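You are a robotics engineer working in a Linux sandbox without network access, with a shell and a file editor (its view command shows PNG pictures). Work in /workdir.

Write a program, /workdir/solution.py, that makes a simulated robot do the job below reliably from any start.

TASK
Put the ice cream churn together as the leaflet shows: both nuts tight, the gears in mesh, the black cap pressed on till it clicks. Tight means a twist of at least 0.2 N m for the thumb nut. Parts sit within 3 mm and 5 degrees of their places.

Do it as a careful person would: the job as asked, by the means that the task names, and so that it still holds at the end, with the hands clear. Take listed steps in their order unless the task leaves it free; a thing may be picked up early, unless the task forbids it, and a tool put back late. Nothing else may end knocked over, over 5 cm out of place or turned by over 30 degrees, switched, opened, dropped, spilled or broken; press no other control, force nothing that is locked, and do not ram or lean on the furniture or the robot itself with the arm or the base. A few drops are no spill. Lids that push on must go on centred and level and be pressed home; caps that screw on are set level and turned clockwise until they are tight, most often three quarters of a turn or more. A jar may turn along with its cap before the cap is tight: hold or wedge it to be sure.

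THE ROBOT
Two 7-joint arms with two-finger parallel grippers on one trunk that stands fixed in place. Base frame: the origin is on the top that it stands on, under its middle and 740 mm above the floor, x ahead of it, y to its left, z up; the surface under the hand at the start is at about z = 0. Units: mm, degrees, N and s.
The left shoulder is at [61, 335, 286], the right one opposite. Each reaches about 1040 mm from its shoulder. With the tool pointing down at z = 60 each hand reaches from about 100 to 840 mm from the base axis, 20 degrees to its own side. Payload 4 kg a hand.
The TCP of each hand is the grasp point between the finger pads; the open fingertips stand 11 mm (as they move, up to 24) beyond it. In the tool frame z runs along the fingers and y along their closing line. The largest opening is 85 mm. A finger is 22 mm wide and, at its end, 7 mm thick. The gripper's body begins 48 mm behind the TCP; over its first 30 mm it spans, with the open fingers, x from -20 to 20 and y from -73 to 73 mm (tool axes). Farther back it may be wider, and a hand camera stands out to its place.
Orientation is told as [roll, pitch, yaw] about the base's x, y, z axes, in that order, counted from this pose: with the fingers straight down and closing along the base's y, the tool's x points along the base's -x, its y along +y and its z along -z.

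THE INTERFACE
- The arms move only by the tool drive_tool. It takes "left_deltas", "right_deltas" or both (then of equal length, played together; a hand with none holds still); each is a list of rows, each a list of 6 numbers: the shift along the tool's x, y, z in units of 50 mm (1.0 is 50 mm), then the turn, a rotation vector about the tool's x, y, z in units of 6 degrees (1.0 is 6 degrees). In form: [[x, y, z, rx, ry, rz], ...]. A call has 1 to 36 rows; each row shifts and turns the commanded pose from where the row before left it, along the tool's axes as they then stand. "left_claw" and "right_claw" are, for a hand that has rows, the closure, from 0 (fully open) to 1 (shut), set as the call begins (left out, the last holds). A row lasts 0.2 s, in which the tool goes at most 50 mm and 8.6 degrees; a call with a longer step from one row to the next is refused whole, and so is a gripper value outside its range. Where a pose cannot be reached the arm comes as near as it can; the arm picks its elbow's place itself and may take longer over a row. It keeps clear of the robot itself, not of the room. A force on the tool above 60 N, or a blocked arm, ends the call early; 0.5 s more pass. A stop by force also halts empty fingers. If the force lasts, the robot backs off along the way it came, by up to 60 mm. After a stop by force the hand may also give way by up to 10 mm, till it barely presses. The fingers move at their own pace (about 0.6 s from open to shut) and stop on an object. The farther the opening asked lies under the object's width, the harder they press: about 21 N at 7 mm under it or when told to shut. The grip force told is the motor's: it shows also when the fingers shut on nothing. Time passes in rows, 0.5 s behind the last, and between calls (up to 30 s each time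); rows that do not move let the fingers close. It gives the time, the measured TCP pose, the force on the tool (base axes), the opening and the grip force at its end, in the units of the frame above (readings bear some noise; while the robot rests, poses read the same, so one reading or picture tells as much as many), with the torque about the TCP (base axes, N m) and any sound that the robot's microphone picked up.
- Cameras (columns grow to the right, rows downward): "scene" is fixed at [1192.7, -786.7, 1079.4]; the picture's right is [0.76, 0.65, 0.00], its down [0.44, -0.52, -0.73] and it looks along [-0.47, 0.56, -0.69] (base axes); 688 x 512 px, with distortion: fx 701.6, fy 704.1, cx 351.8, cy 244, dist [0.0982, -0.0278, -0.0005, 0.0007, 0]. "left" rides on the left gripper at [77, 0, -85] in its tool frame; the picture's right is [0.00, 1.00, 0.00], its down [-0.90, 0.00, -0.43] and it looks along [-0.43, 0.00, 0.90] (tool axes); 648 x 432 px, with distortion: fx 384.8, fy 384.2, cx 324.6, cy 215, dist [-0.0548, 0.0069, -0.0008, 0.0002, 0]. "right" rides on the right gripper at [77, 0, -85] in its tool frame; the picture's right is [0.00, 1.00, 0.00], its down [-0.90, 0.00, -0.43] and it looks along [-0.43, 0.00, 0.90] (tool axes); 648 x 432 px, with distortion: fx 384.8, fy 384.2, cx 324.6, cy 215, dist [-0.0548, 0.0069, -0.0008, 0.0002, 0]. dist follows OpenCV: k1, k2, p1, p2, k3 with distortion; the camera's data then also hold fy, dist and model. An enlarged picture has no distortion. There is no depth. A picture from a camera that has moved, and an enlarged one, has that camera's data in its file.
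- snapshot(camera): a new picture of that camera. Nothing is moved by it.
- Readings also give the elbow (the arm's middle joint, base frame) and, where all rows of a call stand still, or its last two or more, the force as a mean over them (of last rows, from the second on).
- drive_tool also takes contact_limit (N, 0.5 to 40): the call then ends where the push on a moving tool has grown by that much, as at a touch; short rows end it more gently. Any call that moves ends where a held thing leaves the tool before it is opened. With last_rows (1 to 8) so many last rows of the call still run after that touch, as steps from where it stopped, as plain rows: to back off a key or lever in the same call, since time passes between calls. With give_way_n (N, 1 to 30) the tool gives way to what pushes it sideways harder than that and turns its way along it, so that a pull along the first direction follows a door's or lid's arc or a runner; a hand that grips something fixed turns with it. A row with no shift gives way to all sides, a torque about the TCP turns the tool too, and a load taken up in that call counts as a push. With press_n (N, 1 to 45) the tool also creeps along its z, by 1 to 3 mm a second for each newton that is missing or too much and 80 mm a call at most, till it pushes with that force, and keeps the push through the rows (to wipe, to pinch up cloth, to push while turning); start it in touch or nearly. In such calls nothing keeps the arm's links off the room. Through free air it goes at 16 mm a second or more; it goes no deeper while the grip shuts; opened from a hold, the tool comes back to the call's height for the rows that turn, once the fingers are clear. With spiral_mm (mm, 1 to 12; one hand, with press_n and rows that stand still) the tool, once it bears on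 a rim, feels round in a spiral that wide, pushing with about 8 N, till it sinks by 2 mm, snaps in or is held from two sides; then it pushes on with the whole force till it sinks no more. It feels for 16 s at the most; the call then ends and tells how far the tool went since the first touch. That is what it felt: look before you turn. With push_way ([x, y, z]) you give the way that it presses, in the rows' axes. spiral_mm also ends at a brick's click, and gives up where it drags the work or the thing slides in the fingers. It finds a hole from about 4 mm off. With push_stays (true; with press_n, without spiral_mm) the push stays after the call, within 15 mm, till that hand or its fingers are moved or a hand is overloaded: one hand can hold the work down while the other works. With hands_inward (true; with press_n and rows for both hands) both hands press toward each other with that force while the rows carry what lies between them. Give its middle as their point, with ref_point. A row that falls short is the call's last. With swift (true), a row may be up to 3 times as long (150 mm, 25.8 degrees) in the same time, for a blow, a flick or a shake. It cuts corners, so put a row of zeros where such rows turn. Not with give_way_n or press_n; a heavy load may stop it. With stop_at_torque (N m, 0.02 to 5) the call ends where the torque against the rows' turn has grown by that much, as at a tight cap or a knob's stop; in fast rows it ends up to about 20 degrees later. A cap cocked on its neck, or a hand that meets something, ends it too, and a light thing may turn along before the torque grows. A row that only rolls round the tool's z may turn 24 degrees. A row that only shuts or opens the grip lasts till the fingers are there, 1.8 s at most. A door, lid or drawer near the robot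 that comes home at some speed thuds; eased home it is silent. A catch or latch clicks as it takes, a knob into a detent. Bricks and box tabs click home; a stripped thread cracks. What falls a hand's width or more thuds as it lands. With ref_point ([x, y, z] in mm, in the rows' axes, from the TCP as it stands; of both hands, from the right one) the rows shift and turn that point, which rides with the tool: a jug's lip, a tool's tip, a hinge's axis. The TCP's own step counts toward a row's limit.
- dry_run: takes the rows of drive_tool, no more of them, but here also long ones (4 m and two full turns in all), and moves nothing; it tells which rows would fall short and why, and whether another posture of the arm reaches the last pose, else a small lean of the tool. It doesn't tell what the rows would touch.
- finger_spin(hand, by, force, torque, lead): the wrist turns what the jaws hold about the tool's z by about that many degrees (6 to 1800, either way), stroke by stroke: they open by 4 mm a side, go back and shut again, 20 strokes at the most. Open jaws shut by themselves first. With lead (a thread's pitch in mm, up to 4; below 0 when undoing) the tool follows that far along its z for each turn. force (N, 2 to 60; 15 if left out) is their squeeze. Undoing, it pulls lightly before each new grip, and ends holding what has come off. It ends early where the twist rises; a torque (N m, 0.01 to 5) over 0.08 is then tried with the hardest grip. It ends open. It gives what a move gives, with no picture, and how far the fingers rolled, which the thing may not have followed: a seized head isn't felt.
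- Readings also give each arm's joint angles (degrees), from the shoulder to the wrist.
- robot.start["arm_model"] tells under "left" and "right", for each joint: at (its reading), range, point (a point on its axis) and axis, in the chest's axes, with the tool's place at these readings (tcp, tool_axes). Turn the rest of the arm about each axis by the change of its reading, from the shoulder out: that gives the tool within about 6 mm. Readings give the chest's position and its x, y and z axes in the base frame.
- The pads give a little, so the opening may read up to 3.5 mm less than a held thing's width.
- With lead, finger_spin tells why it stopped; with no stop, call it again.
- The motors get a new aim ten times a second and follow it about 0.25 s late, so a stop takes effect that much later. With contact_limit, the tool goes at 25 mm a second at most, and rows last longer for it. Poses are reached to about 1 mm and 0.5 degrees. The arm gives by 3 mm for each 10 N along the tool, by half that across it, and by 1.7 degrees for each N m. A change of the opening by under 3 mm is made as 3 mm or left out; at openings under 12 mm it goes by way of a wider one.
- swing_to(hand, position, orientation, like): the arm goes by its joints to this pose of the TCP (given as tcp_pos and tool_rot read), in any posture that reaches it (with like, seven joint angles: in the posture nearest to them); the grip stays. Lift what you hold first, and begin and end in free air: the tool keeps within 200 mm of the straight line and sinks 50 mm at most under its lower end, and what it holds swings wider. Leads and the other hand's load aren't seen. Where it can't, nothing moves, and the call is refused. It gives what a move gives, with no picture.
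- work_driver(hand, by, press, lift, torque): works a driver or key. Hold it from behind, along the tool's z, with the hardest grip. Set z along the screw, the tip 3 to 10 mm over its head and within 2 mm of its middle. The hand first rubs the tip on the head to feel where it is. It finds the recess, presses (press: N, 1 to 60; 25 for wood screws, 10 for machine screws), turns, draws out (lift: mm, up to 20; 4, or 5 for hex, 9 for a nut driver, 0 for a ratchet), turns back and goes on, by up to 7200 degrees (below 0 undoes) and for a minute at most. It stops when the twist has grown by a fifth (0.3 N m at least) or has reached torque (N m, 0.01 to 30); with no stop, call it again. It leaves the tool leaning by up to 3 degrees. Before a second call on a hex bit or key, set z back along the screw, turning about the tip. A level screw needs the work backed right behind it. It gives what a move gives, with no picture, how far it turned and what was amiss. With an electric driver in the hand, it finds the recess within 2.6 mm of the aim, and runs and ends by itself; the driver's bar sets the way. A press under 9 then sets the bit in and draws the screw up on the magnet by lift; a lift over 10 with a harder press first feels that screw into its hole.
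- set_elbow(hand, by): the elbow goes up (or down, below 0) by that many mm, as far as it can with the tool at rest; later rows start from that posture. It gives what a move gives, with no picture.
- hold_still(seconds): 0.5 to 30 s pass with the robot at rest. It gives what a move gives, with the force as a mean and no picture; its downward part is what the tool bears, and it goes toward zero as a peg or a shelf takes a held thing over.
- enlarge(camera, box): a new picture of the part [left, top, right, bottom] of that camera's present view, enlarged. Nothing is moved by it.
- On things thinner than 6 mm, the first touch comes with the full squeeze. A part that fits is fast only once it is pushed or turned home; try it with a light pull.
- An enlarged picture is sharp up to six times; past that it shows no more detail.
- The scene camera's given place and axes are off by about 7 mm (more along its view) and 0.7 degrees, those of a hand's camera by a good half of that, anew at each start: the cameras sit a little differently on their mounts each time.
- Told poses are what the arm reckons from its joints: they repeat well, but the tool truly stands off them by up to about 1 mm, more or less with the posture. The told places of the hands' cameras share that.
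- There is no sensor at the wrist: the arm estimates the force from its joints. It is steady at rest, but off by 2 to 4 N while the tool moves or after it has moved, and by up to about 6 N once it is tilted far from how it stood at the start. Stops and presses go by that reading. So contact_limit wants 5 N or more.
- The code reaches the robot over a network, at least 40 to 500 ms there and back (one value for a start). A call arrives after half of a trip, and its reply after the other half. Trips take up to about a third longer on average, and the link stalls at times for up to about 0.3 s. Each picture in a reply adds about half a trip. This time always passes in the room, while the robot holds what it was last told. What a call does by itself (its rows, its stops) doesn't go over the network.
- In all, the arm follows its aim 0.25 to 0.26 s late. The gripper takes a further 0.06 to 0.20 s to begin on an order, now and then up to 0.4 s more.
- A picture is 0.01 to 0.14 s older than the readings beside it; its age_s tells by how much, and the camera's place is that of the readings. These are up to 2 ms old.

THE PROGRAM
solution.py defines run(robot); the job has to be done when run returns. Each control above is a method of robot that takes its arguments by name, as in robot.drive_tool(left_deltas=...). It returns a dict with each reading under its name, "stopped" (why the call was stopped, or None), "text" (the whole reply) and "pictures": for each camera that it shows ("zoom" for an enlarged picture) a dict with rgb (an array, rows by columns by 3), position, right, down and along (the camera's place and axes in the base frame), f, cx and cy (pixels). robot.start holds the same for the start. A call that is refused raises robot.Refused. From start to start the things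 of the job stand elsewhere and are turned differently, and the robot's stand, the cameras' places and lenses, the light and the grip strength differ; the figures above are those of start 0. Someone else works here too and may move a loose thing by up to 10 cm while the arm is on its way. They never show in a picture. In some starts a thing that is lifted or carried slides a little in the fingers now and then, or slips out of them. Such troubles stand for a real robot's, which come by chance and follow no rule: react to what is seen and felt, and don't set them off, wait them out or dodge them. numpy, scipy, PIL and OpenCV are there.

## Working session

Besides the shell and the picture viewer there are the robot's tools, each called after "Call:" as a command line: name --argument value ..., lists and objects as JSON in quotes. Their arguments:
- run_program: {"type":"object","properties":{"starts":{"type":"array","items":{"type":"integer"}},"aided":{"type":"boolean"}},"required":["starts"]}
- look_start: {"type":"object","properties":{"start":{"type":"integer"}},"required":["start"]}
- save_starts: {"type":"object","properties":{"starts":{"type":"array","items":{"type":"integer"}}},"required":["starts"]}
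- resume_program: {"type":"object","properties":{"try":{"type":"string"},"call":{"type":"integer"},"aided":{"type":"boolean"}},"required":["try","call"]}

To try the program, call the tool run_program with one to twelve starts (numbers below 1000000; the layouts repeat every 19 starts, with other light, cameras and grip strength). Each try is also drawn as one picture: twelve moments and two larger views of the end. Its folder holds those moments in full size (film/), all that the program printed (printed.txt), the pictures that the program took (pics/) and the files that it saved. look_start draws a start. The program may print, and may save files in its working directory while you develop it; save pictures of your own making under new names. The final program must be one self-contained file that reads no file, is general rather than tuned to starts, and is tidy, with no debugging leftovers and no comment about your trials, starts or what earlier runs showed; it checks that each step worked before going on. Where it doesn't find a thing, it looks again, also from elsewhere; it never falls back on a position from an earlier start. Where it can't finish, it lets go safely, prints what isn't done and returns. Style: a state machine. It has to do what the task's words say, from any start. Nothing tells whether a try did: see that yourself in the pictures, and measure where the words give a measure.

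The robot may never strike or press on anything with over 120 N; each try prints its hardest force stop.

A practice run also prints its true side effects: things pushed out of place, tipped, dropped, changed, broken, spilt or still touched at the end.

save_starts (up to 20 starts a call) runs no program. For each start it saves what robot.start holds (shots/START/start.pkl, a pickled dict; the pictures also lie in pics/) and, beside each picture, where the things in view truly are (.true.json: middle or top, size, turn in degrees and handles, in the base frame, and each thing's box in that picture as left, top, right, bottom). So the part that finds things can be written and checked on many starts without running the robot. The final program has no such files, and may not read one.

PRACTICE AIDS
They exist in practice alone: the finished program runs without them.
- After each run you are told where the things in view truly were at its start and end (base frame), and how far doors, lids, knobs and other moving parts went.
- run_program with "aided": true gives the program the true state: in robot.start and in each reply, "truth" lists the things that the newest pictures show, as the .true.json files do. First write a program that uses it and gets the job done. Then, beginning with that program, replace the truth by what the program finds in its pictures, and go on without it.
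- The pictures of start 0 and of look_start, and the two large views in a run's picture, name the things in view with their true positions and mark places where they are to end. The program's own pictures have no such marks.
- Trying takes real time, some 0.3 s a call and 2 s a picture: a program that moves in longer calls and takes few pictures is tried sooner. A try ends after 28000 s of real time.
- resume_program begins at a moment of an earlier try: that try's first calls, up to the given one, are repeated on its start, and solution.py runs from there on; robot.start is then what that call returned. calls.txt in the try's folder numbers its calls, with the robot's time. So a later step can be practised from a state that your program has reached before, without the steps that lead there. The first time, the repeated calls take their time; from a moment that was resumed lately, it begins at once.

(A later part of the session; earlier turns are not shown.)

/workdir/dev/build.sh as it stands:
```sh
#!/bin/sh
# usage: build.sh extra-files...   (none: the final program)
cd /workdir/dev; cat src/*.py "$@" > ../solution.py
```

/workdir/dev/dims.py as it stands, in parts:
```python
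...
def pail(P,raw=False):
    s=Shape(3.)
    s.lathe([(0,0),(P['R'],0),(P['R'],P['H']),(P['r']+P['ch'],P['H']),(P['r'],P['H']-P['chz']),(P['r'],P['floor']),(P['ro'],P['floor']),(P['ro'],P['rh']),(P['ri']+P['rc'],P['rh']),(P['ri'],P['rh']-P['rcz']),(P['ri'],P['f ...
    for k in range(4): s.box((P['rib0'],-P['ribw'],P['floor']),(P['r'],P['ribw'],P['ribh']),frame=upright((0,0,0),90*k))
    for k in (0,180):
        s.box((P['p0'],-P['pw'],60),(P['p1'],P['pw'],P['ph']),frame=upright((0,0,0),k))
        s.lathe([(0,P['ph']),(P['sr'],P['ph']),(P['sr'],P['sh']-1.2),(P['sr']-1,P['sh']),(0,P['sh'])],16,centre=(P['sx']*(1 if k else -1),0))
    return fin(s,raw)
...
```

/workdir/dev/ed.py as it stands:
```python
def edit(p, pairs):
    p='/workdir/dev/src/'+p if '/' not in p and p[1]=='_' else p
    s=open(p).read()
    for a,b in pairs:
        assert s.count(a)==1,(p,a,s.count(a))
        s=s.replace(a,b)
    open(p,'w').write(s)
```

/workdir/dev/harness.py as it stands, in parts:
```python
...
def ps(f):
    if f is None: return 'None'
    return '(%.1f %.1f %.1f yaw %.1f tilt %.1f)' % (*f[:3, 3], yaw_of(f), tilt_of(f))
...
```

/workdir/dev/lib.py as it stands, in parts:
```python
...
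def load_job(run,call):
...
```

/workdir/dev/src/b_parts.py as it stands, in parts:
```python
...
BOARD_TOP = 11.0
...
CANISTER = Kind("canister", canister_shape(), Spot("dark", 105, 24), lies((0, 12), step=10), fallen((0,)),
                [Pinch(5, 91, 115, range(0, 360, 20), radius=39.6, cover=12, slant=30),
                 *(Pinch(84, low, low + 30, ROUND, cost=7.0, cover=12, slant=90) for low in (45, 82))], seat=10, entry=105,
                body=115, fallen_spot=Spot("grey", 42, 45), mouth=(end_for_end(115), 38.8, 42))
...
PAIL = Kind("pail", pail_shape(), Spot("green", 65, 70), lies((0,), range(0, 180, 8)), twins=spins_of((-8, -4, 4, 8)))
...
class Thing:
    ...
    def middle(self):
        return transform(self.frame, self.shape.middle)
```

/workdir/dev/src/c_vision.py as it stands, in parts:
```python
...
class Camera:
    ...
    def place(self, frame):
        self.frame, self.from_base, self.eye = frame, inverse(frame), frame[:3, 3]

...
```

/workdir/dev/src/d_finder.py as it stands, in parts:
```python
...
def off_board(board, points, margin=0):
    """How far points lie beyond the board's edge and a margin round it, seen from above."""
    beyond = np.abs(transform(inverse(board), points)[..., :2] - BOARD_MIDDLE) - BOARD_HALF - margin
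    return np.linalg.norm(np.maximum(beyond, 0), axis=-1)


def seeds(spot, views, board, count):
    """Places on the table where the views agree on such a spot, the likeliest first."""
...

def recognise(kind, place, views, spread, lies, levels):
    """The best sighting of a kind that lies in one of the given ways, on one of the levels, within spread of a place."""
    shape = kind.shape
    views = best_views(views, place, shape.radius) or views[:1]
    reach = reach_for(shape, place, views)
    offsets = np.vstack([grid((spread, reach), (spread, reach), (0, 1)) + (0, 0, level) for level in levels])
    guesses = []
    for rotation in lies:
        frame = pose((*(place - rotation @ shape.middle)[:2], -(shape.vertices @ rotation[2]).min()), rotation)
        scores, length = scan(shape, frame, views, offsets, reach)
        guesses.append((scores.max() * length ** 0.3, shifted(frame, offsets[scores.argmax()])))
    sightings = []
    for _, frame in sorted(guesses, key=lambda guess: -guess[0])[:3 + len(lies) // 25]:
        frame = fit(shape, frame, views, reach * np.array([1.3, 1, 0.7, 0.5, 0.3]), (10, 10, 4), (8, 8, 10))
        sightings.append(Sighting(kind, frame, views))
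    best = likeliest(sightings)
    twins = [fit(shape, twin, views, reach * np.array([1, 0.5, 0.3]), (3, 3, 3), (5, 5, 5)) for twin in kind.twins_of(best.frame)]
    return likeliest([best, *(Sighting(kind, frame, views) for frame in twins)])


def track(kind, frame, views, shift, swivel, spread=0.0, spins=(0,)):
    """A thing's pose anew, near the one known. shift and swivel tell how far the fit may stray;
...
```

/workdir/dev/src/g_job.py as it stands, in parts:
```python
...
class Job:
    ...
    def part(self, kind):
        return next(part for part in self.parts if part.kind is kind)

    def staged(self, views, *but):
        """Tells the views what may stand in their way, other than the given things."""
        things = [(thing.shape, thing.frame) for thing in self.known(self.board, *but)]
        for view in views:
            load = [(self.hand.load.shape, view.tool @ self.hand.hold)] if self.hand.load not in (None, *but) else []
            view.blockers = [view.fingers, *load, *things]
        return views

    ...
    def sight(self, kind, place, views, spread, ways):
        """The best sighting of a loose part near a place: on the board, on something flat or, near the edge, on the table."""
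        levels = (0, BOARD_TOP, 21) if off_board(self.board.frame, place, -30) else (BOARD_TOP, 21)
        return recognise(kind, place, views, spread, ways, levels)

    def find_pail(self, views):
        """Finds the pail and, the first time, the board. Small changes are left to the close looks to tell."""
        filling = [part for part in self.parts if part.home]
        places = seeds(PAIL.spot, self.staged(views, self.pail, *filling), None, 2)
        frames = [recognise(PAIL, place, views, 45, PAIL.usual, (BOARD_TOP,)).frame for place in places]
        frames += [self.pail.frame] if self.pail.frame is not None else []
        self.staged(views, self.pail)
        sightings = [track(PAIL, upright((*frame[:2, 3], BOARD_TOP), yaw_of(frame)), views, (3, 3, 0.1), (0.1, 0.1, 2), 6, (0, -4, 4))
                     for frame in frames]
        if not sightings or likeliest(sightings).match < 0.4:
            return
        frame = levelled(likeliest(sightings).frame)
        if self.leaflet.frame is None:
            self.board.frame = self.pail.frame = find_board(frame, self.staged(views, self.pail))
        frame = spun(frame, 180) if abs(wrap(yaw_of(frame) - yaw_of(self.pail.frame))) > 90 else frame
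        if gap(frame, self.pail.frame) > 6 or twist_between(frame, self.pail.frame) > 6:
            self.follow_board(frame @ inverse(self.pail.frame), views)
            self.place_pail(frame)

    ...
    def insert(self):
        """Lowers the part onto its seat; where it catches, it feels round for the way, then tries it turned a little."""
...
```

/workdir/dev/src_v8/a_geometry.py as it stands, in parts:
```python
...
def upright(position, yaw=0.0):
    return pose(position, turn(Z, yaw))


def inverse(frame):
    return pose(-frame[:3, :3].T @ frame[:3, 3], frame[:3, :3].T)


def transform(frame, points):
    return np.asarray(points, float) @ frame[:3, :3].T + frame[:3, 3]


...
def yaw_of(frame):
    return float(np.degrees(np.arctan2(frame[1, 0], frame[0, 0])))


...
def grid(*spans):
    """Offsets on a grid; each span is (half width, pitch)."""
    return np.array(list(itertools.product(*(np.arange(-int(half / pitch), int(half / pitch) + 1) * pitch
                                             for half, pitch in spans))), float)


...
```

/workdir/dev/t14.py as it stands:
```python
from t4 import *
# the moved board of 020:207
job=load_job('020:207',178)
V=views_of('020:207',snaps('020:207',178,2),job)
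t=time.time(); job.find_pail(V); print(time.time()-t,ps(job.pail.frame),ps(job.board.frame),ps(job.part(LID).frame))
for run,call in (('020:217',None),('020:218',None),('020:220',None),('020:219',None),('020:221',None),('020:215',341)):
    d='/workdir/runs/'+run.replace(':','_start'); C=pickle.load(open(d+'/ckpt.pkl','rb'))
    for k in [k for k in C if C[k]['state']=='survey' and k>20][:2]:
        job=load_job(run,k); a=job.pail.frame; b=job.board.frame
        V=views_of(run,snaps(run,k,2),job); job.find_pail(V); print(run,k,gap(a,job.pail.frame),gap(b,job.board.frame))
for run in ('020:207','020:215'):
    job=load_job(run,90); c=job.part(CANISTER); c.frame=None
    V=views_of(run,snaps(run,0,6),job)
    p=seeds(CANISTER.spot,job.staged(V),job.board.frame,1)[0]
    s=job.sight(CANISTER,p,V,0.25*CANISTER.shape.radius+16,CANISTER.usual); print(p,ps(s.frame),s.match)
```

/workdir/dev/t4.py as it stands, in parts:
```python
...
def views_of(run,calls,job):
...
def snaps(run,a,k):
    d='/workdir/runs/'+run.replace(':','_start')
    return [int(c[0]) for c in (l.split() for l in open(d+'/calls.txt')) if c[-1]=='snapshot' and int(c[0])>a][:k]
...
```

View /tmp/a.png

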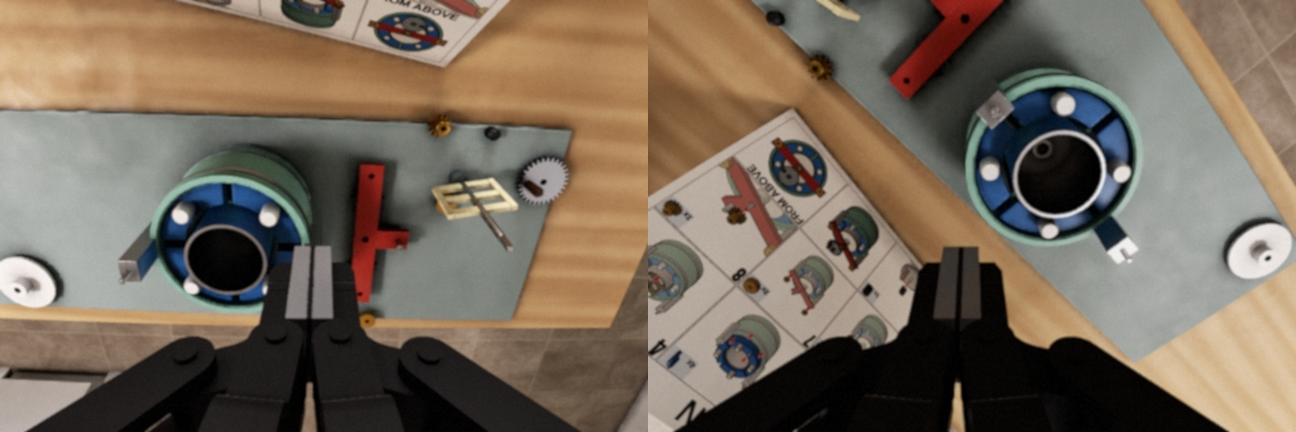

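```bash
cd /workdir/dev; python3 lv.py 020:207 170 260 a | cut -c1-240 | head -90; cat src/c_vision.py | sed -n 1,259p | head -150
```

```text
170 473s {n6} [592.7 35.0 166.2] [0.5 -0.4 -135.5] [0.7 -1.9 0.7] 27.2 
170 473s STATE verify block
171 473s TRACK 047 block match 0.59 len 126 (594.0 36.8 21.4 yaw 45.0 tilt 0.1) d=[0.48 -0.45 1.26] r=[0.07 0.09 0.24]
171 473s STATE choose block
171 473s STATE approach plan left paddle final from (377.2 3.4 75.1 yaw 20.0 tilt 104.6) lean 53 grip [17.69 -0. 165.21] goal (550.2 -6.7 25.2 yaw -150.0 tilt 0.0)
172 480s {n22} [400.5 -559.3 379.8] [0.2 -0.1 89.8] [0.2 -0.6 -1.6] 27.2 
173 486s {n24 claw 0.68} [416.7 254.6 162.5] [41.4 16.6 125.9] [-0.4 4.0 1.7] 27.2 
175 489s {n9} [418.7 193.1 75.9] [37.4 39.9 103.5] [-6.1 1.7 3.8] 27.2 
176 489s TRACK 050 paddle match 0.60 len 205 (376.3 3.4 75.5 yaw 21.6 tilt 105.0) d=[-0.85 -0.04 0.39] r=[-0.46 -1.09 0.32]
176 489s STATE grasp paddle
177 492s {n12 contact_limit: 6.0} [411.0 181.1 61.7] [36.0 41.0 103.4] [-2.3 4.6 3.6] 27.2 TOUCH 
177 492s TROUBLE grasp the fingers met something on the way to the paddle
177 492s STATE recover paddle
178 495s {n8} [425.3 207.6 87.0] [37.2 40.7 103.4] [-9.5 -1.4 -2.0] 26.2 
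178 495s STATE choose paddle
178 495s STATE survey paddle
179 499s {n17} [423.4 61.7 381.0] [0.3 -0.5 0.7] [-1.2 4.0 2.2] 27.2 
180 501s {n1 claw 1.0} [423.5 61.7 381.0] [0.3 -0.5 0.7] [-1.3 4.1 2.1] 0.0 
182 509s {n33} [539.9 59.7 380.4] [0.0 0.0 -135.0] [-0.9 0.6 0.4] 0.0 
183 509s TRACK 051 pail match 0.18 len 679 (555.2 -11.1 11.0 yaw 94.5 tilt 0.0) d=[5.63 -4.75 -0.] r=[0.02 0. 4.7]
183 509s RECOG 052_183_recog_paddle [495.86 260.98 81.] match 0.43 len 494 merit 94 (518.7 234.6 12.0 yaw 105.7 tilt 2.5)
183 509s RECOG paddle [736.67 -6.67 76.] match 0.01 len 0 merit -1 (756.7 28.3 0.0 yaw 60.0 tilt 0.0)
183 509s RECOG paddle [730. -113.33 76.] match 0.15 len 205 merit -492 (733.8 -105.8 -4.5 yaw 89.9 tilt 2.0)
183 509s RECOG 053_183_recog_paddle [538.33 291.67 19.] match 0.46 len 362 merit 108 (490.8 350.5 45.0 yaw -126.6 tilt 74.0)
184 519s {n8 claw 0.0} [625.4 210.9 298.1] [0.2 -0.3 -135.2] [-0.3 1.3 0.4] 85.1 
186 522s {n8 claw 0.0} [581.2 380.2 300.6] [0.0 0.0 -105.3] [-1.0 0.7 1.0] 85.1 
187 522s RECOG paddle [567.92 332.72 67.64] match 0.07 len 122 merit -878 (553.8 333.1 -0.6 yaw 104.6 tilt 1.2)
187 522s RECOG paddle [567.92 332.72 67.64] match 0.18 len 296 merit -516 (540.1 330.6 71.0 yaw -36.7 tilt 101.9)
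187 522s RECOG 054_187_recog_paddle [596.67 -140. 19.] match 0.33 len 220 merit -48 (607.9 -152.7 11.6 yaw -160.6 tilt 28.8)
187 522s RECOG 055_187_recog_paddle [643.33 -70. 19.] match 0.40 len 112 merit 11 (616.3 -148.0 11.2 yaw -156.7 tilt 28.1)
188 547s {n19} [542.0 59.0 380.4] [0.0 0.2 135.2] [-1.2 2.0 0.5] 85.1 
189 549s {n1 claw 1.0} [542.0 59.1 380.5] [0.0 0.2 135.2] [-1.3 1.9 0.6] 0.0 
190 549s RECOG paddle [495.86 260.98 81.] match 0.52 len 935 merit 421 (516.3 234.7 11.4 yaw 101.5 tilt 3.0)
191 552s {n6 claw 0.0} [466.5 119.3 306.7] [-0.1 0.1 135.2] [1.1 1.1 -0.3] 84.8 
193 556s {n12 claw 0.0} [569.6 246.6 325.6] [-0.4 -0.3 -164.8] [-1.1 0.0 0.3] 84.8 
194 556s RECOG 056_194_recog_paddle [520.53 234.24 93.54] match 0.38 len 638 merit 12 (514.0 236.2 7.1 yaw 99.7 tilt 1.8)
194 556s RECOG paddle [520.53 234.24 93.54] match 0.25 len 417 merit -322 (517.0 173.9 73.0 yaw 93.1 tilt 99.3)
194 556s RECOG paddle [416.67 -193.33 76.] match 0.22 len 432 merit -480 (441.9 -206.1 -0.3 yaw 81.9 tilt 14.0)
194 556s RECOG paddle [736.67 -6.67 76.] match 0.01 len 0 merit -1 (756.7 28.3 0.0 yaw 60.0 tilt 0.0)
194 556s RECOG paddle [515. 338.33 19.] match 0.44 len 643 merit 157 (518.5 358.3 31.2 yaw -106.0 tilt 83.3)
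195 572s {n5 claw 0.0} [589.7 213.7 273.3] [0.1 -0.1 -164.9] [-0.4 1.9 0.6] 84.8 
197 575s {n8 claw 0.0} [635.0 384.2 273.3] [0.1 -0.1 -134.6] [-1.3 -0.6 -1.1] 84.8 
198 575s RECOG paddle [599.67 348.63 40.86] match 0.06 len 99 merit -823 (588.6 357.8 -3.7 yaw 29.8 tilt 1.3)
198 575s RECOG paddle [599.67 348.63 40.86] match 0.18 len 315 merit -568 (480.7 359.7 47.5 yaw -63.8 tilt 100.8)
198 575s RECOG paddle [596.67 -140. 19.] match 0.33 len 220 merit -48 (607.9 -152.7 11.6 yaw -160.6 tilt 28.8)
198 575s RECOG paddle [445. 210. 19.] match 0.26 len 714 merit -514 (451.5 275.2 27.7 yaw 9.2 tilt 84.8)
199 603s {n28} [419.1 59.9 378.1] [-0.3 -0.3 44.9] [0.3 1.0 -1.1] 84.8 
200 604s {n1 claw 1.0} [419.3 60.0 377.9] [-0.3 -0.3 45.0] [0.4 1.0 -0.9] 0.0 
201 604s RECOG paddle [416.67 -193.33 76.] match 0.22 len 432 merit -480 (441.9 -206.1 -0.3 yaw 81.9 tilt 14.0)
201 604s RECOG paddle [730. -126.67 76.] match 0.07 len 94 merit -667 (732.4 -162.2 20.9 yaw 102.1 tilt 2.2)
201 604s RECOG paddle [683.33 -286.67 76.] match 0.13 len 255 merit -776 (659.4 -322.4 -2.0 yaw 51.0 tilt 2.7)
201 604s RECOG paddle [643.33 -116.67 19.] match 0.30 len 297 merit -122 (614.2 -156.7 0.4 yaw -163.7 tilt 29.3)
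201 604s RECOG paddle [538.33 245. 19.] match 0.30 len 796 merit -345 (533.3 176.4 51.2 yaw -79.0 tilt 78.0)
201 604s RECOG paddle [445. 210. 19.] match 0.30 len 884 merit -344 (445.5 298.7 48.3 yaw -122.1 tilt 98.4)
202 637s {n9} [299.8 -100.4 380.6] [-0.1 0.4 -0.1] [1.2 2.6 -0.7] 0.0 
203 639s set_elbow {hand: left by: 25.26} [299.8 -100.1 380.9] [-0.1 0.4 0.0] [0.6 1.8 -0.7] 0.0 
204 639s RECOG paddle [730. -126.67 76.] match 0.07 len 94 merit -667 (732.4 -162.2 20.9 yaw 102.1 tilt 2.2)
204 639s RECOG paddle [590. -406.67 76.] match 0.09 len 158 merit -751 (621.5 -378.6 -2.0 yaw 148.7 tilt 3.0)
204 639s RECOG paddle [410. -200. 76.] match 0.17 len 427 merit -866 (437.4 -178.9 0.7 yaw 84.1 tilt 8.1)
204 639s RECOG paddle [643.33 -116.67 19.] match 0.30 len 297 merit -122 (614.2 -156.7 0.4 yaw -163.7 tilt 29.3)
204 639s RECOG paddle [538.33 256.67 19.] match 0.27 len 702 merit -466 (496.5 210.5 70.9 yaw 53.2 tilt 98.8)
204 639s RECOG paddle [445. 210. 19.] match 0.30 len 884 merit -344 (445.5 298.7 48.3 yaw -122.1 tilt 98.4)
205 672s {n10} [539.9 58.8 380.3] [0.1 -0.2 -0.1] [0.4 2.6 0.8] 0.0 
206 672s RECOG paddle [590. -406.67 76.] match 0.09 len 158 merit -751 (621.5 -378.6 -2.0 yaw 148.7 tilt 3.0)
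206 672s RECOG paddle [410. -200. 76.] match 0.17 len 427 merit -866 (437.4 -178.9 0.7 yaw 84.1 tilt 8.1)
206 672s RECOG paddle [490. -400. 76.] match 0.03 len 31 merit -333 (454.5 -408.4 -0.3 yaw 118.2 tilt 0.5)
206 672s RECOG paddle [620. -116.67 19.] match 0.37 len 551 merit -1 (620.4 -146.2 22.1 yaw -156.3 tilt 31.5)
206 672s RECOG paddle [538.33 233.33 19.] match 0.32 len 938 merit -267 (532.2 174.6 60.6 yaw -53.4 tilt 85.2)
206 672s RECOG paddle [445. 210. 19.] match 0.30 len 884 merit -344 (445.5 298.7 48.3 yaw -122.1 tilt 98.4)
207 700s {n10} [300.3 59.5 379.7] [-0.3 -0.1 44.9] [0.8 2.1 1.0] 0.0 
208 700s RECOG paddle [590. -406.67 76.] match 0.09 len 158 merit -751 (621.5 -378.6 -2.0 yaw 148.7 tilt 3.0)
208 700s RECOG paddle [410. -200. 76.] match 0.17 len 427 merit -866 (437.4 -178.9 0.7 yaw 84.1 tilt 8.1)
208 700s RECOG paddle [490. -400. 76.] match 0.03 len 31 merit -333 (454.5 -408.4 -0.3 yaw 118.2 tilt 0.5)
208 700s RECOG paddle [608.33 -128.33 19.] match 0.35 len 441 merit -42 (596.3 -152.9 23.1 yaw -163.2 tilt 30.4)
208 700s RECOG paddle [538.33 233.33 19.] match 0.32 len 938 merit -267 (532.2 174.6 60.6 yaw -53.4 tilt 85.2)
208 700s RECOG paddle [445. 210. 19.] match 0.30 len 884 merit -344 (445.5 298.7 48.3 yaw -122.1 tilt 98.4)
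209 730s {n9} [420.7 -100.4 379.5] [-0.1 0.4 0.1] [-0.8 1.7 0.5] 0.0 
210 730s RECOG paddle [656.67 -413.33 76.] match 0.11 len 167 merit -642 (693.8 -383.8 1.2 yaw 79.7 tilt 7.2)
210 730s RECOG paddle [590. -406.67 76.] match 0.10 len 256 merit -1071 (624.9 -367.9 -0.5 yaw 136.7 tilt 1.7)
210 730s RECOG paddle [390. -346.67 76.] match 0.21 len 412 merit -546 (433.1 -324.2 -1.0 yaw 90.1 tilt 6.2)
210 730s RECOG paddle [620. -116.67 19.] match 0.37 len 551 merit -1 (620.4 -146.2 22.1 yaw -156.3 tilt 31.5)
210 730s RECOG paddle [538.33 233.33 19.] match 0.32 len 938 merit -267 (532.2 174.6 60.6 yaw -53.4 tilt 85.2)
210 730s RECOG paddle [713.33 140. 19.] match 0.23 len 472 merit -498 (723.0 212.2 51.1 yaw -151.8 tilt 100.8)
211 758s {n11} [299.7 218.9 379.4] [0.0 -0.2 0.0] [0.3 0.8 0.0] 0.0 
212 758s RECOG paddle [656.67 -413.33 76.] match 0.11 len 167 merit -642 (693.8 -383.8 1.2 yaw 79.7 tilt 7.2)
212 758s RECOG paddle [590. -406.67 76.] match 0.10 len 256 merit -1071 (624.9 -367.9 -0.5 yaw 136.7 tilt 1.7)
212 758s RECOG paddle [390. -346.67 76.] match 0.21 len 412 merit -546 (433.1 -324.2 -1.0 yaw 90.1 tilt 6.2)
212 758s RECOG paddle [620. -116.67 19.] match 0.37 len 551 merit -1 (620.4 -146.2 22.1 yaw -156.3 tilt 31.5)
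212 758s RECOG paddle [538.33 233.33 19.] match 0.32 len 938 merit -267 (532.2 174.6 60.6 yaw -53.4 tilt 85.2)
212 758s RECOG paddle [713.33 140. 19.] match 0.23 len 472 merit -498 (723.0 212.2 51.1 yaw -151.8 tilt 100.8)

# ---------------------------------------------------------------- pictures and edge fitting


class Camera:
    """An ideal camera at a pose, with the things known to stand in its way as (shape, frame) pairs."""

    def __init__(self, frame, focal=385.0, centre=(324, 216), size=(648, 432), blockers=()):
        self.focal, self.centre, self.size = float(focal), np.array(centre, float), np.array(size)
        self.blockers = list(blockers)
        self.place(frame)

    def place(self, frame):
        self.frame, self.from_base, self.eye = frame, inverse(frame), frame[:3, 3]

    def pixels(self, camera_points):
        return camera_points[..., :2] / np.maximum(camera_points[..., 2:], 1.0) * self.focal + self.centre

    def project(self, points):
        return self.pixels(transform(self.from_base, points))

    def inside(self, pixels, margin=2):
        return np.all((pixels >= margin) & (pixels <= self.size - 1 - margin), axis=-1)

    def blocked(self, points, others=()):
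        """Which points are hidden by the blockers or by other (shape, frame) pairs."""
        result = np.zeros(len(points), bool)
        if not len(points):
            return result
        lengths = np.linalg.norm(points - self.eye, axis=1)
        rays = (points - self.eye) / lengths[:, None]
        aim = unit(rays.mean(0))
        cone = math.acos(min((rays @ aim).min(), 1))
        for shape, frame in [*others, *self.blockers]:
            axes = frame[:3, :3]
            eye, way = (self.eye - frame[:3, 3]) @ axes, aim @ axes
            to_middle = shape.middle - eye
            distance = math.sqrt(to_middle @ to_middle)
            if distance < shape.radius or (math.acos(min(way @ to_middle / distance, 1))
                                           < cone + math.asin(shape.radius / distance)):
                result |= shape.hides(eye, rays @ axes, lengths - 0.4, way, cone)
        return result

    def edges(self, shape, frame, most=900):
        """The shape's edge points that this view shows: their indices, and how many points each stands for."""
        placed = self.from_base @ frame
        index = shape.contour(inverse(placed)[:3, 3])
        points = transform(placed, shape.points[index])
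        index = index[(points[:, 2] > 20) & self.inside(self.pixels(points), 3)]
        stride = max(len(index) / most, 1)
        index = index[(np.arange(int(len(index) / stride)) * stride).astype(int)]
        return index[~self.blocked(transform(frame, shape.points[index]), [(shape, frame)])], stride

    def trace(self, shape, frame, index, stride):
        """For edge points: their place in the camera's frame, pixel, normal and length in the picture."""
        placed = self.from_base @ frame
        points = transform(placed, shape.points[index])
        pixels = self.pixels(points)
        along = self.pixels(points + shape.steps[index] @ placed[:3, :3].T) - pixels
        lengths = np.linalg.norm(along, axis=1) + 1e-9
        return points, pixels, along[:, ::-1] * (1, -1) / lengths[:, None], lengths * stride


class View(Camera):
    """An undistorted picture from a camera that sits at mount on a tool."""

    def __init__(self, picture, tool, mount, opening):
        self.rgb, self.tool, self.fingers = picture["rgb"], tool, (finger_shape(round(opening)), tool)
        size = self.rgb.shape[1::-1]
        super().__init__(tool @ mount, picture["f"], (picture["cx"], picture["cy"]), size, [self.fingers])
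        if picture.get("dist") is not None:
            lens = np.array([[self.focal, 0, self.centre[0]], [0, picture["fy"], self.centre[1]], [0, 0, 1]])
            ideal = lens.copy()
            ideal[1, 1] = self.focal
            maps = cv2.initUndistortRectifyMap(lens, np.array(picture["dist"], float), None, ideal, size, cv2.CV_32FC1)
            self.rgb = cv2.remap(self.rgb, *maps, cv2.INTER_CUBIC, borderMode=cv2.BORDER_REPLICATE)
        tone = cv2.GaussianBlur((self.rgb.astype(np.float32) / 255 + 0.02) ** 0.8 * 255, (0, 0), 0.9)
        self.slopes = [cv2.Sobel(tone, cv2.CV_32F, dx, 1 - dx, scale=1 / 8) for dx in (1, 0)]
        self.grain = float(np.percentile(np.linalg.norm(self.slopes[0], axis=2)[::4, ::4], 35))
        self.neutral = np.array([95.0, 101.0, 97.0])
        self._maps, self._tints, self._silhouettes = {}, {}, {}

    def silhouette(self, shape, frame):
        key = id(shape), frame.tobytes()
        if key not in self._silhouettes:
            mask = np.zeros(self.rgb.shape[:2], np.uint8)
            triangles = transform(self.from_base @ frame, shape.triangles)
            for corners in self.pixels(triangles[(triangles[..., 2] > 20).all(1)]).round().astype(np.int32):
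                cv2.fillConvexPoly(mask, corners, 1)
            self._silhouettes[key] = cv2.dilate(mask, np.ones((5, 5), np.uint8)) > 0
        return self._silhouettes[key]

    def unblocked(self):
        """The pixels that show none of the blockers."""
        return ~np.any([self.silhouette(*blocker) for blocker in self.blockers], axis=0)

    def balance(self, board):
        """Takes the board's colour for neutral, which evens out the light and the camera's cast."""
        samples = self.rgb[self.silhouette(BOARD.shape, board) & self.unblocked()]
        if len(samples) > 3000:
            self.neutral, self._tints = np.median(samples, 0), {}

    def tint(self, name):
        """The pixels of a named colour or look, as ones."""
        if not self._tints:
            light = cv2.GaussianBlur(self.rgb.astype(np.float32), (0, 0), 0.8) / self.neutral
            logs, bright = np.log(light + 0.06), light.max(2)
            red, blue = logs[..., 0] - logs[..., 1], logs[..., 2] - logs[..., 1]
            grey = (np.abs(red - 0.11) < 0.06) & (np.abs(blue - 0.02) < 0.075)
            around = cv2.morphologyEx(bright, cv2.MORPH_CLOSE, np.ones((29, 29), np.uint8))
            self._tints = {"green": (red < -0.15) & (blue < 0), "blue": (blue > 0.22) & (red < -0.1),
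                           "red": (red > 0.5) & (blue > -0.4), "brass": (red + blue < -0.17) & (red > 0.05),
                           "cream": (np.abs(red - 0.15) < 0.07) & (blue < -0.14) & (red + blue < -0.02),
                           "white": grey & (bright > 1.5), "grey": grey & (bright > 0.4), "dark": bright < 0.33,
                           "black": (bright < 0.45 * np.minimum(around, 1)) & (np.abs(red + blue) < 0.3) & (red < 0.3),
                           "wood": (red - blue > 0.5) & (np.abs(red + blue) < 0.15) & (bright > 0.8),
                           "paper": (red - blue < 0.45) & (red > -0.05) & (bright > 1.25),
                           "edges": np.linalg.norm(np.hypot(*self.slopes), axis=2) > 12}
        return self._tints[name].astype(np.float32)

    def brightness(self, points):
        columns, rows = np.clip(self.project(points), 0, self.size - 1).round().astype(int).T
        return float(self.rgb[rows, columns].mean())

    def _saturate(self, slope):
        return slope ** 2 / (slope ** 2 + (1.5 + 2.5 * self.grain) ** 2)

    def nearest_edges(self, pixels, normals, reach):
        """For each pixel, the offset along its normal to the likeliest edge, and that edge's clearness."""
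        offsets = np.arange(-int(reach) - 2, int(reach) + 3, dtype=np.float32)
        probes = (pixels[:, None] + normals[:, None] * offsets[:, None]).astype(np.float32)
        gx, gy = (cv2.remap(slope, probes[..., 0], probes[..., 1], cv2.INTER_LINEAR) for slope in self.slopes)
        nx, ny = normals.T.astype(np.float32)[:, :, None, None]
        across = np.linalg.norm(gx * nx + gy * ny, axis=2)
        along = np.linalg.norm(gx * ny - gy * nx, axis=2)
        before, here, after = across[:, :-2], across[:, 1:-1], across[:, 2:]
        clear = self._saturate(np.maximum(here - 1.5 * along[:, 1:-1], 0)) * ((here >= before) & (here > after))
        best = np.argmax(clear * here ** 0.25 * np.exp(-(offsets[1:-1] / (reach + 0.5)) ** 2), axis=1)
        rows = np.arange(len(best))
        before, here, after = before[rows, best], here[rows, best], after[rows, best]
        fraction = 0.5 * (before - after) / np.minimum(before - 2 * here + after, -1e-6)
        return offsets[1:-1][best] + np.clip(fraction, -0.5, 0.5), clear[rows, best]

    def edge_maps(self, reach):
        """For eight directions of the normal: how clear and near an edge is at each pixel."""
        if reach not in self._maps:
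            gx, gy = self.slopes
            kernel = cv2.getStructuringElement(cv2.MORPH_ELLIPSE, (2 * int(reach * 0.6) + 1,) * 2)
            maps = []
            for angle in np.arange(8) * np.pi / 8:
```

```bash
cd /workdir/dev; cat > /tmp/e.py <<'EOF'
import sys; sys.path.insert(0,'/workdir/dev')
from ed import edit
edit('g_job.py',[('''        filling = [part for part in self.parts if part.home]
        places = seeds(PAIL.spot, self.staged(views, self.pail, *filling), None, 2)
        frames = [recognise(PAIL, place, views, 45, PAIL.usual, (BOARD_TOP,)).frame for place in places]
        frames += [self.pail.frame] if self.pail.frame is not None else []
        self.staged(views, self.pail)
        sightings = [track(PAIL, upright((*frame[:2, 3], BOARD_TOP), yaw_of(frame)), views, (3, 3, 0.1), (0.1, 0.1, 2), 6, (0, -4, 4))
                     for frame in frames]
''','''        filling = [part for part in self.parts if part.home]
        known = [self.pail] if self.pail.frame is not None else []
        places = seeds(PAIL.spot, self.staged(views, self.pail, *filling), None, 2) + [pail.middle() for pail in known]
        frames = [recognise(PAIL, place, views, 45, PAIL.usual, (BOARD_TOP,)).frame for place in places]
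        sightings = []
        for frame in frames + [pail.frame for pail in known]:
            frame = upright((*frame[:2, 3], BOARD_TOP), yaw_of(frame))
            for view in self.staged(views, self.pail, *filling):
                view.blockers += [(part.shape, frame @ inverse(self.pail.frame) @ part.frame) for part in filling]
            sightings.append(track(PAIL, frame, views, (3, 3, 0.1), (0.1, 0.1, 2), 6, (0, -4, 4)))
''')])
EOF
python3 /tmp/e.py; grep -n "def peaks" -A12 src/*.py; python3 t14.py
```

```text
src/c_vision.py:253:def peaks(places, scores, count, apart):
src/c_vision.py-254-    """The best-scoring places that lie some way apart."""
src/c_vision.py-255-    chosen, scores = [], np.array(scores, float)
src/c_vision.py-256-    while len(chosen) < count and np.isfinite(scores).any():
src/c_vision.py-257-        chosen.append(places[np.argmax(scores)])
src/c_vision.py-258-        scores[np.linalg.norm(places - chosen[-1], axis=1) < apart] = -np.inf
src/c_vision.py-259-    return chosen
loaded 178 survey
7.783477544784546 (564.6 -30.3 11.0 yaw 88.6 tilt 0.0) (564.1 -28.3 11.8 yaw 88.4 tilt 0.0) (683.1 -364.6 8.8 yaw -1.4 tilt 0.8)
loaded 199 survey
020:217 199 0.0 0.0
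loaded 211 survey
020:218 211 0.0 0.0
loaded 67 survey
020:220 67 0.0 0.0
loaded 241 survey
020:219 241 0.0 0.0
loaded 370 survey
020:219 370 0.0 0.0
loaded 322 survey
020:221 322 0.0 0.0
loaded 339 survey
020:221 339 0.0 0.0
loaded 94 survey
020:215 94 0.0 0.0
loaded 341 survey
020:215 341 7.204412655253171 0.0
loaded 89 grasp
[ 550. -376.  116.] (552.5 -372.6 1.5 yaw 1.2 tilt 0.8) 0.49732072604716593
loaded 89 approach
[ 390. -376.  116.] (386.5 -381.2 2.6 yaw -0.0 tilt 0.4) 0.671874822489789
```

```bash
cd /workdir/dev; grep -n "BOARD_HALF\b" src/b_parts.py; cat > t16.py <<'EOF'
from t4 import *
for run in ('020:207','020:215'):
    job=load_job(run,90); c=job.part(CANISTER); print('later',ps(c.frame)); c.frame=None
    V=views_of(run,snaps(run,0,6),job)
    p=seeds(CANISTER.spot,job.staged(V),job.board.frame,1)[0]
    print(off_board(job.board.frame,p,-30), transform(inverse(job.board.frame),p))
    for lv in ((0,),(11,),(21,)):
        s=recognise(CANISTER,p,V,0.25*CANISTER.shape.radius+16,CANISTER.usual,lv); print(lv,ps(s.frame),s.match,s.merit)
EOF
python3 t16.py; grep -n "canister" /workdir/runs/020_start207/log.txt | head -8 | cut -c1-200;  grep -n "canister" /workdir/runs/020_start215/log.txt | head -12 | cut -c1-200
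```

```text
9:BOARD_MIDDLE, BOARD_HALF = np.array([0.0, -30.0]), np.array([400.0, 150.0])
104:    shape = Shape(4.0).box((*(BOARD_MIDDLE - BOARD_HALF), -BOARD_TOP), (*(BOARD_MIDDLE + BOARD_HALF), 0))
108:    rim = np.any(np.abs(shape.cloud[:, :2] - BOARD_MIDDLE) > BOARD_HALF - 0.1, axis=1)
loaded 89 grasp
later (550.5 -6.6 20.6 yaw 45.0 tilt 0.1)
1.5916324559997292 [-371.59   -3.52  105.  ]
(0,) (552.5 -372.6 1.5 yaw 1.2 tilt 0.8) 0.49732072604716593 652.1290430808763
(11,) (548.7 -364.9 7.1 yaw 2.2 tilt 2.3) 0.5014145053600526 659.813522665657
(21,) (537.8 -360.6 18.2 yaw -0.8 tilt 2.9) 0.37187685448395275 352.13996293294474
loaded 89 approach
later (382.8 -373.4 2.6 yaw -0.5 tilt 0.6)
0.27460673717342843 [-370.27   58.79  105.11]
(0,) (386.5 -381.2 2.6 yaw -0.0 tilt 0.4) 0.671874822489789 931.9561217491803
(11,) (385.0 -378.6 8.1 yaw -0.5 tilt 0.9) 0.6425120453997216 862.7788971501791
(21,) (380.3 -369.5 14.4 yaw 9.8 tilt 1.4) 0.4945002808024667 578.3677411964876
33:[25 76s r156 c25] RECOG canister [ 550. -376.  116.] match 0.50 len 744 merit 652 (552.5 -372.6 1.5 yaw 1.2 tilt 0.8)
76:[59 230s r641 c131] STATE approach plan right canister final from (552.5 -372.6 1.5 yaw 1.2 tilt 0.8) lean 1 grip [  6.88  39.   118.41] goal (549.0 -4.4 21.0 yaw 44.6 tilt 0.0)
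79:[63 243s r657 c132] TRACK 013_63_track_canister match 0.39 len 265 (543.8 -371.9 0.5 yaw 1.6 tilt 0.2) d=[-8.73  0.67 -1.04] r=[-0.84 -0.34  0.42]
80:[63 243s r657 c132] TROUBLE approach the canister has been moved
81:[63 243s r657 c132] STATE recover canister
83:[64 246s r660 c132] STATE choose canister
84:[64 246s r662 c133] STATE approach plan right canister final from (543.8 -371.9 0.5 yaw 1.6 tilt 0.2) lean 0 grip [  6.88  39.   115.41] goal (549.0 -4.4 21.0 yaw 44.6 tilt 0.0)
87:[68 250s r672 c134] TRACK 014_68_track_canister match 0.40 len 329 (544.6 -372.9 0.7 yaw 1.8 tilt 0.4) d=[ 0.86 -1.02  0.16] r=[-0.19  0.06  0.21]
30:[22 54s r114 c27] RECOG canister [ 390. -376.  116.] match 0.67 len 810 merit 932 (386.5 -381.2 2.6 yaw -0.0 tilt 0.4)
88:[84 282s r688 c128] STATE approach plan right canister final from (386.5 -381.2 2.6 yaw -0.0 tilt 0.4) lean 0 grip [ 37.21 -13.54 121.41] goal (447.8 -5.6 20.9 yaw 45.1 tilt 0.0)
91:[88 290s r703 c130] TRACK 013_88_track_canister match 0.38 len 254 (382.8 -373.4 2.6 yaw -0.5 tilt 0.6) d=[-3.69  7.81  0.03] r=[-0.22  0.1  -0.45]
92:[88 290s r703 c130] TROUBLE approach the canister has been moved
93:[88 290s r703 c130] STATE recover canister
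95:[89 293s r706 c130] STATE choose canister
96:[89 293s r707 c131] STATE approach plan right canister final from (382.8 -373.4 2.6 yaw -0.5 tilt 0.6) lean 1 grip [ 37.21 -13.54 121.41] goal (447.8 -5.6 20.9 yaw 45.1 tilt 0.0)
99:[93 298s r719 c132] TRACK 014_93_track_canister match 0.34 len 282 (383.2 -373.8 2.8 yaw -0.6 tilt 0.6) d=[ 0.34 -0.35  0.14] r=[ 0.06 -0.15 -0.13]
100:[93 298s r719 c132] TROUBLE approach the canister isn't where it was
101:[93 298s r719 c132] STATE recover canister
103:[94 302s r722 c132] STATE choose canister
104:[94 302s r722 c132] STATE survey canister
```

```bash
cd /workdir/dev; cat > /tmp/e.py <<'EOF'
import sys; sys.path.insert(0,'/workdir/dev')
from ed import edit
edit('d_finder.py',[('''def recognise(kind, place, views, spread, lies, levels):
    """The best sighting of a kind that lies in one of the given ways, on one of the levels, within spread of a place."""
''','''def recognise(kind, place, views, spread, lies, levels, board=None):
    """The best sighting of a kind that lies in one of the given ways within spread of a place:
    on one of the levels or, if a board is given, on the table beside that."""
'''),
('''    offsets = np.vstack([grid((spread, reach), (spread, reach), (0, 1)) + (0, 0, level) for level in levels])
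''','''    sideways = grid((spread, reach), (spread, reach), (0, 1))
    beside = [] if board is None else [sideways[off_board(board, place + sideways, -2) > 0]]
    offsets = np.vstack(beside + [sideways + level * Z for level in levels])
''')])
edit('g_job.py',[('''        """The best sighting of a loose part near a place: on the board, on something flat or, near the edge, on the table."""
        levels = (0, BOARD_TOP, 21) if off_board(self.board.frame, place, -30) else (BOARD_TOP, 21)
        return recognise(kind, place, views, spread, ways, levels)
''','''        """The best sighting of a loose part near a place: on the board, on something flat or on the table."""
        return recognise(kind, place, views, spread, ways, (BOARD_TOP, 21), self.board.frame)
''')])
EOF
python3 /tmp/e.py; grep -n "recognise" trace.py; sed -n 1,200p trace.py | grep -n "def recognise" -A14; python3 t14.py 2>&1 | tail -4
```

```text
18:_track, _recognise, _track_held, _is_gone = track, recognise, track_held, is_gone
28:def recognise(kind, place, views, *a, **k):
29:    s = _recognise(kind, place, views, *a, **k)
28:def recognise(kind, place, views, *a, **k):
29-    s = _recognise(kind, place, views, *a, **k)
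30-    log('RECOG', save_ov('recog', views, s) if len(views) <= 2 and s.match > .3 else kind.name, place, 'match %.2f len %.0f merit %.0f' % (s.match, s.length, s.merit), ps(s.frame))
31-    return s
32-def track_held(kind, hold, view):
33-    s = _track_held(kind, hold, view); h = inverse(view.tool) @ s.frame
34-    log('HELD', save_ov('held', [view], s), 'match %.2f len %.0f' % (s.match, s.length), 'tool axes', diff(hold, h), 'hold', h[:3, 3])
35-    return s
36-CK = {}
37-def snapshot_state(job, name):
38-    idx = lambda t: None if t is None else job.parts.index(t)
39-    p = job.plan
40-    return dict(state=name, n=SPY.n, things=[(t.frame, t.home) for t in [job.pail, job.board, job.leaflet] + job.parts], hand=job.hands.index(job.hand),
41-        hands=[dict(mount=h.mount, _offset_rows=h._offset_rows, calibrated=h.calibrated, width=h.width, tool=h.tool, hold=h.hold, load=idx(h.load)) for h in job.hands],
42-        plan=p and dict(vars(p), hand=job.hands.index(p.hand), thing=idx(p.thing)), last_seen=job.last_seen, must_look=job.must_look)
loaded 89 grasp
[ 550. -376.  116.] (548.7 -364.9 7.1 yaw 2.2 tilt 2.3) 0.5014145053600526
loaded 89 approach
[ 390. -376.  116.] (385.0 -378.6 8.1 yaw -0.5 tilt 0.9) 0.6425120453997216
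```

```bash
cd /workdir/dev; cat src/e_hand.py
```

```text
# ---------------------------------------------------------------- arms

UPPER_ARM, FOREARM, WRIST = 420.8, 314.3, 309.5
PLAIN_POSTURE = [0, 20, 0, 85, 0, 80, 0]
NO_CARGO = np.zeros((0, 3))


class Trouble(Exception):
    """A step didn't go as planned."""


class Blocked(Trouble):
    """An arm can't get where it is to go."""


class Slipped(Trouble):
    """The held part has left the fingers."""


def attitude(tool):
    """A tool's lean from straight down, as a rotation vector, and its yaw."""
    lean = turn_onto(-Z, tool[:3, 2])
    return np.append(turn_vector(lean), yaw_of(lean.T @ tool[:3, :3] @ DOWN))


def tool_at(position, lean_and_yaw):
    lean = lean_and_yaw[:3]
    return pose(position, turn(lean, np.linalg.norm(lean)) @ turn(Z, lean_and_yaw[3]) @ DOWN)


class Hand:
    """One arm with its gripper and camera."""

    def __init__(self, robot, side):
        self.robot, self.side, self.sign = robot, side, 1 if side == "left" else -1
        self.shoulder = np.add(robot.start["chest position"], robot.start["arm_model"][side]["point"][1])
        self.mount, self.calibrated = CAMERA_MOUNT, False  # how the camera truly sits on the tool
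        self._offset_rows = np.eye(6, 7) / 6
        self.load = None  # the thing in the fingers
        self.hold = None  # its pose in the tool frame
        self.shunned = []  # poses of the tool that have given trouble
        self.sounds = []
        self._read(robot.start)
        self.tool = self.told

    def _read(self, reply):
        def reading(name):
            return np.array(reply[f"{self.side}_{name}"], float)

        self.reply = reply
        rotation = Rotation.from_euler("xyz", reading("tool_rot"), degrees=True).as_matrix()
        self.told = pose(reading("tcp_pos"), rotation @ DOWN)
        self.width, self.force, self.elbow = float(reading("width")), reading("wrist_force"), reading("elbow")
        self.joints = reading("joint angles")
        self.roll = -self.sign * self.joints[6]

    def call(self, control, **arguments):
        """Runs a control of the robot that leaves the tool at a place known only from the readings."""
        self._read(getattr(self.robot, control)(**arguments))
        self.tool = self.told
        self.sounds.append(str(self.reply.get("heard", "")))
        return self.reply

    def has_clicked(self):
        return any(word in sound for sound in self.sounds for word in ("click", "snap"))

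    def cargo(self):
        """Points on the load, in the tool frame."""
        return transform(self.hold, self.load.shape.sparse) if self.load else NO_CARGO

    def posture(self, tools):
        """With the elbow up: the wrist's distance from the shoulder, its bend and roll, and the elbow's place."""
        axes = tools[..., :3, :3]
        reach = tools[..., :3, 3] - WRIST * axes[..., 2] - self.shoulder
        span = np.linalg.norm(reach, axis=-1, keepdims=True)
        along = np.minimum((span ** 2 + UPPER_ARM ** 2 - FOREARM ** 2) / (2 * span), UPPER_ARM)
        up = Z - reach * reach[..., 2:] / span ** 2
        elbow = reach / span * along + up / np.linalg.norm(up, axis=-1, keepdims=True) * np.sqrt(UPPER_ARM ** 2 - along ** 2)
        x, y, z = np.moveaxis(np.einsum("...ij,...i->...j", axes, reach - elbow), -1, 0)
        return span[..., 0], np.degrees(np.arctan2(np.hypot(x, y), z)), np.degrees(np.arctan2(y, x)), elbow + self.shoulder

    def strain(self, tools):
        """A cost that grows toward the arm's limits and is infinite past them. Shunned poses cost more."""
        span, bend, roll, _ = self.posture(tools)
        across = -self.sign * tools[..., 1, 3]
        to_other_arm = np.linalg.norm(tools[..., :2, 3] - WRIST * tools[..., :2, 2] - self.shoulder[:2] * (1, -1), axis=-1)
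        nearness = np.array([(span - 660) / 62, (360 - span) / 80, (bend - 92) / 19, (35 - bend) / 20,
                             (np.abs(roll) - 120) / 40, (across - 100) / 200, (280 - to_other_arm) / 90])
        costs = (np.maximum(nearness, 0) ** 2).sum(0)
        for tool in self.shunned:
            alike = np.einsum("...ij,ij->...", tools[..., :3, :3], tool[:3, :3]) > 1 + 2 * np.cos(np.radians(40))
            costs = costs + 5 * (alike & (np.linalg.norm(tools[..., :3, 3] - tool[:3, 3], axis=-1) < 25))
        return np.where(nearness.max(0) > 1, np.inf, costs)

    def drive(self, poses, opening=None, **options):
        """Goes through the poses, one a row. Returns why it was stopped, if it was."""
        if opening is not None:
            options[f"{self.side}_claw"] = float(np.clip(1 - opening / FULL_OPENING, 0, 1))
        for first in range(0, len(poses), 36):
            chunk = poses[first:first + 36]
            steps = [inverse(a) @ b for a, b in zip([self.tool, *chunk], chunk)]
            rows = [np.concatenate([step[:3, 3] / 50, turn_vector(step[:3, :3]) / 6]).tolist() for step in steps]
            stopped = self.call("drive_tool", **{f"{self.side}_deltas": rows}, **options)["stopped"]
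            if self.load and (self.width < 0.6 or "left the tool" in str(stopped)):
                raise Slipped(f"the {self.load.kind.name} slipped out of the fingers")
            if stopped:
                return stopped
            if any("out of reach" in key for key in self.reply) and gap(self.told, chunk[-1]) + twist_between(self.told, chunk[-1]) > 5:
                self.shunned.append(poses[-1])
                raise Blocked(f"the {self.side} arm can't reach")
            if gap(self.told, chunk[-1]) < 3 and twist_between(self.told, chunk[-1]) < 1.5 and "press_n" not in options:
                self.tool = chunk[-1]
        return None

    def follow(self, path, pace=40.0, opening=None, **options):
        """Follows straight lines through the poses, easing in and out, at no more than pace mm a row."""
        path = [self.tool, *path]
        rows = np.cumsum([0] + [max(gap(a, b) / pace, twist_between(a, b) / 7.5, 1e-6) for a, b in zip(path, path[1:])])
        count = int(np.ceil(rows[-1])) + (2 if rows[-1] > 1 else 0)
        speeds = np.minimum(np.minimum(np.arange(count), np.arange(count)[::-1]) / 3 + 0.34, 1)
        places = np.interp(np.cumsum(speeds) / speeds.sum() * rows[-1], rows, np.arange(len(path)))
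        poses = [blend(path[min(int(t), len(path) - 2)], path[min(int(t), len(path) - 2) + 1], t - min(int(t), len(path) - 2))
                 for t in places]
        return self.drive(poses + [path[-1]], opening, **options)

    def move(self, path, pace=40.0, opening=None):
        """A move through free air."""
        stopped = self.follow(path, pace, opening)
        if stopped:
            self.shunned.append(path[-1])
            raise Blocked(f"the {self.side} arm was stopped: {stopped}")

    def feel_to(self, goal, via=None, limit=6.0):
        """A slow move that ends at a touch. Tells whether it touched."""
        return bool(self.follow([goal] if via is None else [via, goal], 5.0, contact_limit=limit))

    def pushing(self, way, force):
        """The options of a move that pushes along a way given in base axes."""
        return {"press_n": force, "push_way": (way @ self.tool[:3, :3]).tolist()}

    def press(self, way, force, search=None):
        """Pushes at one place; with search, it first feels that many mm round for a hole."""
        self.drive([self.tool] * 5, **self.pushing(way, force), **({"spiral_mm": search} if search else {}))

    def set_opening(self, opening):
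        self.drive([self.tool], opening)

    def raise_elbow(self):
        sag = self.posture(self.told)[3][2] - self.elbow[2]
        if sag > 12:
            tool = self.tool
            self.call("set_elbow", hand=self.side, by=float(sag + 10))
            self.tool = tool if gap(tool, self.told) < 3 else self.told

    def is_wound(self):
        """Whether the joints stand so far round that the arm may meet their ends."""
        return np.abs(self.joints[[0, 2, 4]]).max() > 110 or self.joints[5] < 0

    def unwind(self):
        """Swings the arm into its plain posture; the tool has to be high in free air."""
        self.call("swing_to", hand=self.side, position=self.tool[:3, 3].tolist(),
                  orientation=[0.0, 0.0, float(attitude(self.tool)[3])], like=PLAIN_POSTURE)

    def camera(self, tool):
        """The hand's camera as it would stand at a pose of the tool."""
        return Camera(tool @ self.mount)

    def _tool_of(self, picture):
        """The tool's pose, which a picture tells more finely than the readings. The gaps between the two so far are
        split into a steady offset of the readings and a shift of the told mount, which is taken out."""
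        axes = Rotation.from_matrix(np.column_stack([picture["right"], picture["down"], picture["along"]]))
        tool = pose(picture["position"], axes.as_matrix()) @ inverse(CAMERA_MOUNT)
        self._offset_rows = np.vstack([self._offset_rows, np.column_stack([tool[:3, :3], np.eye(3), (tool - self.told)[:3, 3]])])
        offsets = np.linalg.lstsq(self._offset_rows[:, :6], self._offset_rows[:, 6], rcond=None)[0]
        return tool @ pose(-offsets[:3])

    def look(self, target=None, span=None):
        """A picture: the whole view, or enlarged so that it shows span mm round the target."""
        if target is None:
            picture = self.robot.snapshot(camera=self.side)["pictures"][self.side]
        else:
            camera = self.camera(self.tool)
            half = np.clip(camera.focal * span / 2 / np.linalg.norm(target - camera.eye), 34, 216) * np.array([1.5, 1])
            middle = np.clip(camera.project(target), half, camera.size - half)
            box = [int(round(n)) for n in (*(middle - half), *(middle + half))]
            picture = self.robot.enlarge(camera=self.side, box=box)["pictures"]["zoom"]
        self.tool = self._tool_of(picture)
        return View(picture, self.tool, self.mount, self.width)

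    def calibrate(self):
        """Finds how the camera truly sits from the pads that it sees. Returns how well they then match."""
        self.mount = CAMERA_MOUNT
        self.set_opening(FULL_OPENING)
        sights = [(pad_shape(self.width), self.look(transform(self.tool, (0, y, -4)), 50)) for y in (46, -46)]
        self.set_opening(34)
        self.drive([self.tool] * 2)
        sights.append((pad_shape(self.width), self.look(transform(self.tool, (0, 0, 5)), 50)))
        for _, view in sights:
            view.place(CAMERA_MOUNT)
            view.blockers = []
        offsets = grid((9, 1), (9, 1), (12, 1.5)) @ CAMERA_MOUNT[:3, :3].T
        scores = sum(scan(shape, np.eye(4), [view], offsets, 0.8)[0] for shape, view in sights)
        results = []
        for offset in peaks(offsets, scores, 3, 2.5):
            frame = fit_together(sights, pose(offset), (1.5, 1, 0.7, 0.5, 0.4, 0.3), (4, 4, 4), (0.5, 0.5, 0.5))
            results.append((np.mean([agreement(shape, frame, [view], 0.12)[0] for shape, view in sights]), frame))
        match, frame = max(results, key=lambda result: result[0])
        self.mount = inverse(frame) @ CAMERA_MOUNT
        return match
```

```bash
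cd /workdir/dev; cp -r src src_v9; cat dev.json; ./build.sh harness.py trace.py; cp dev.json ../dev.json 2>/dev/null; ls ..; python3 -c "import ast;ast.parse(open('../solution.py').read())"
```

```text
{"max_setbacks":9,"max_time":3000,"go_on":false}
__pycache__
dev
dev.json
pics
runs
shots
solution.py
start0
```

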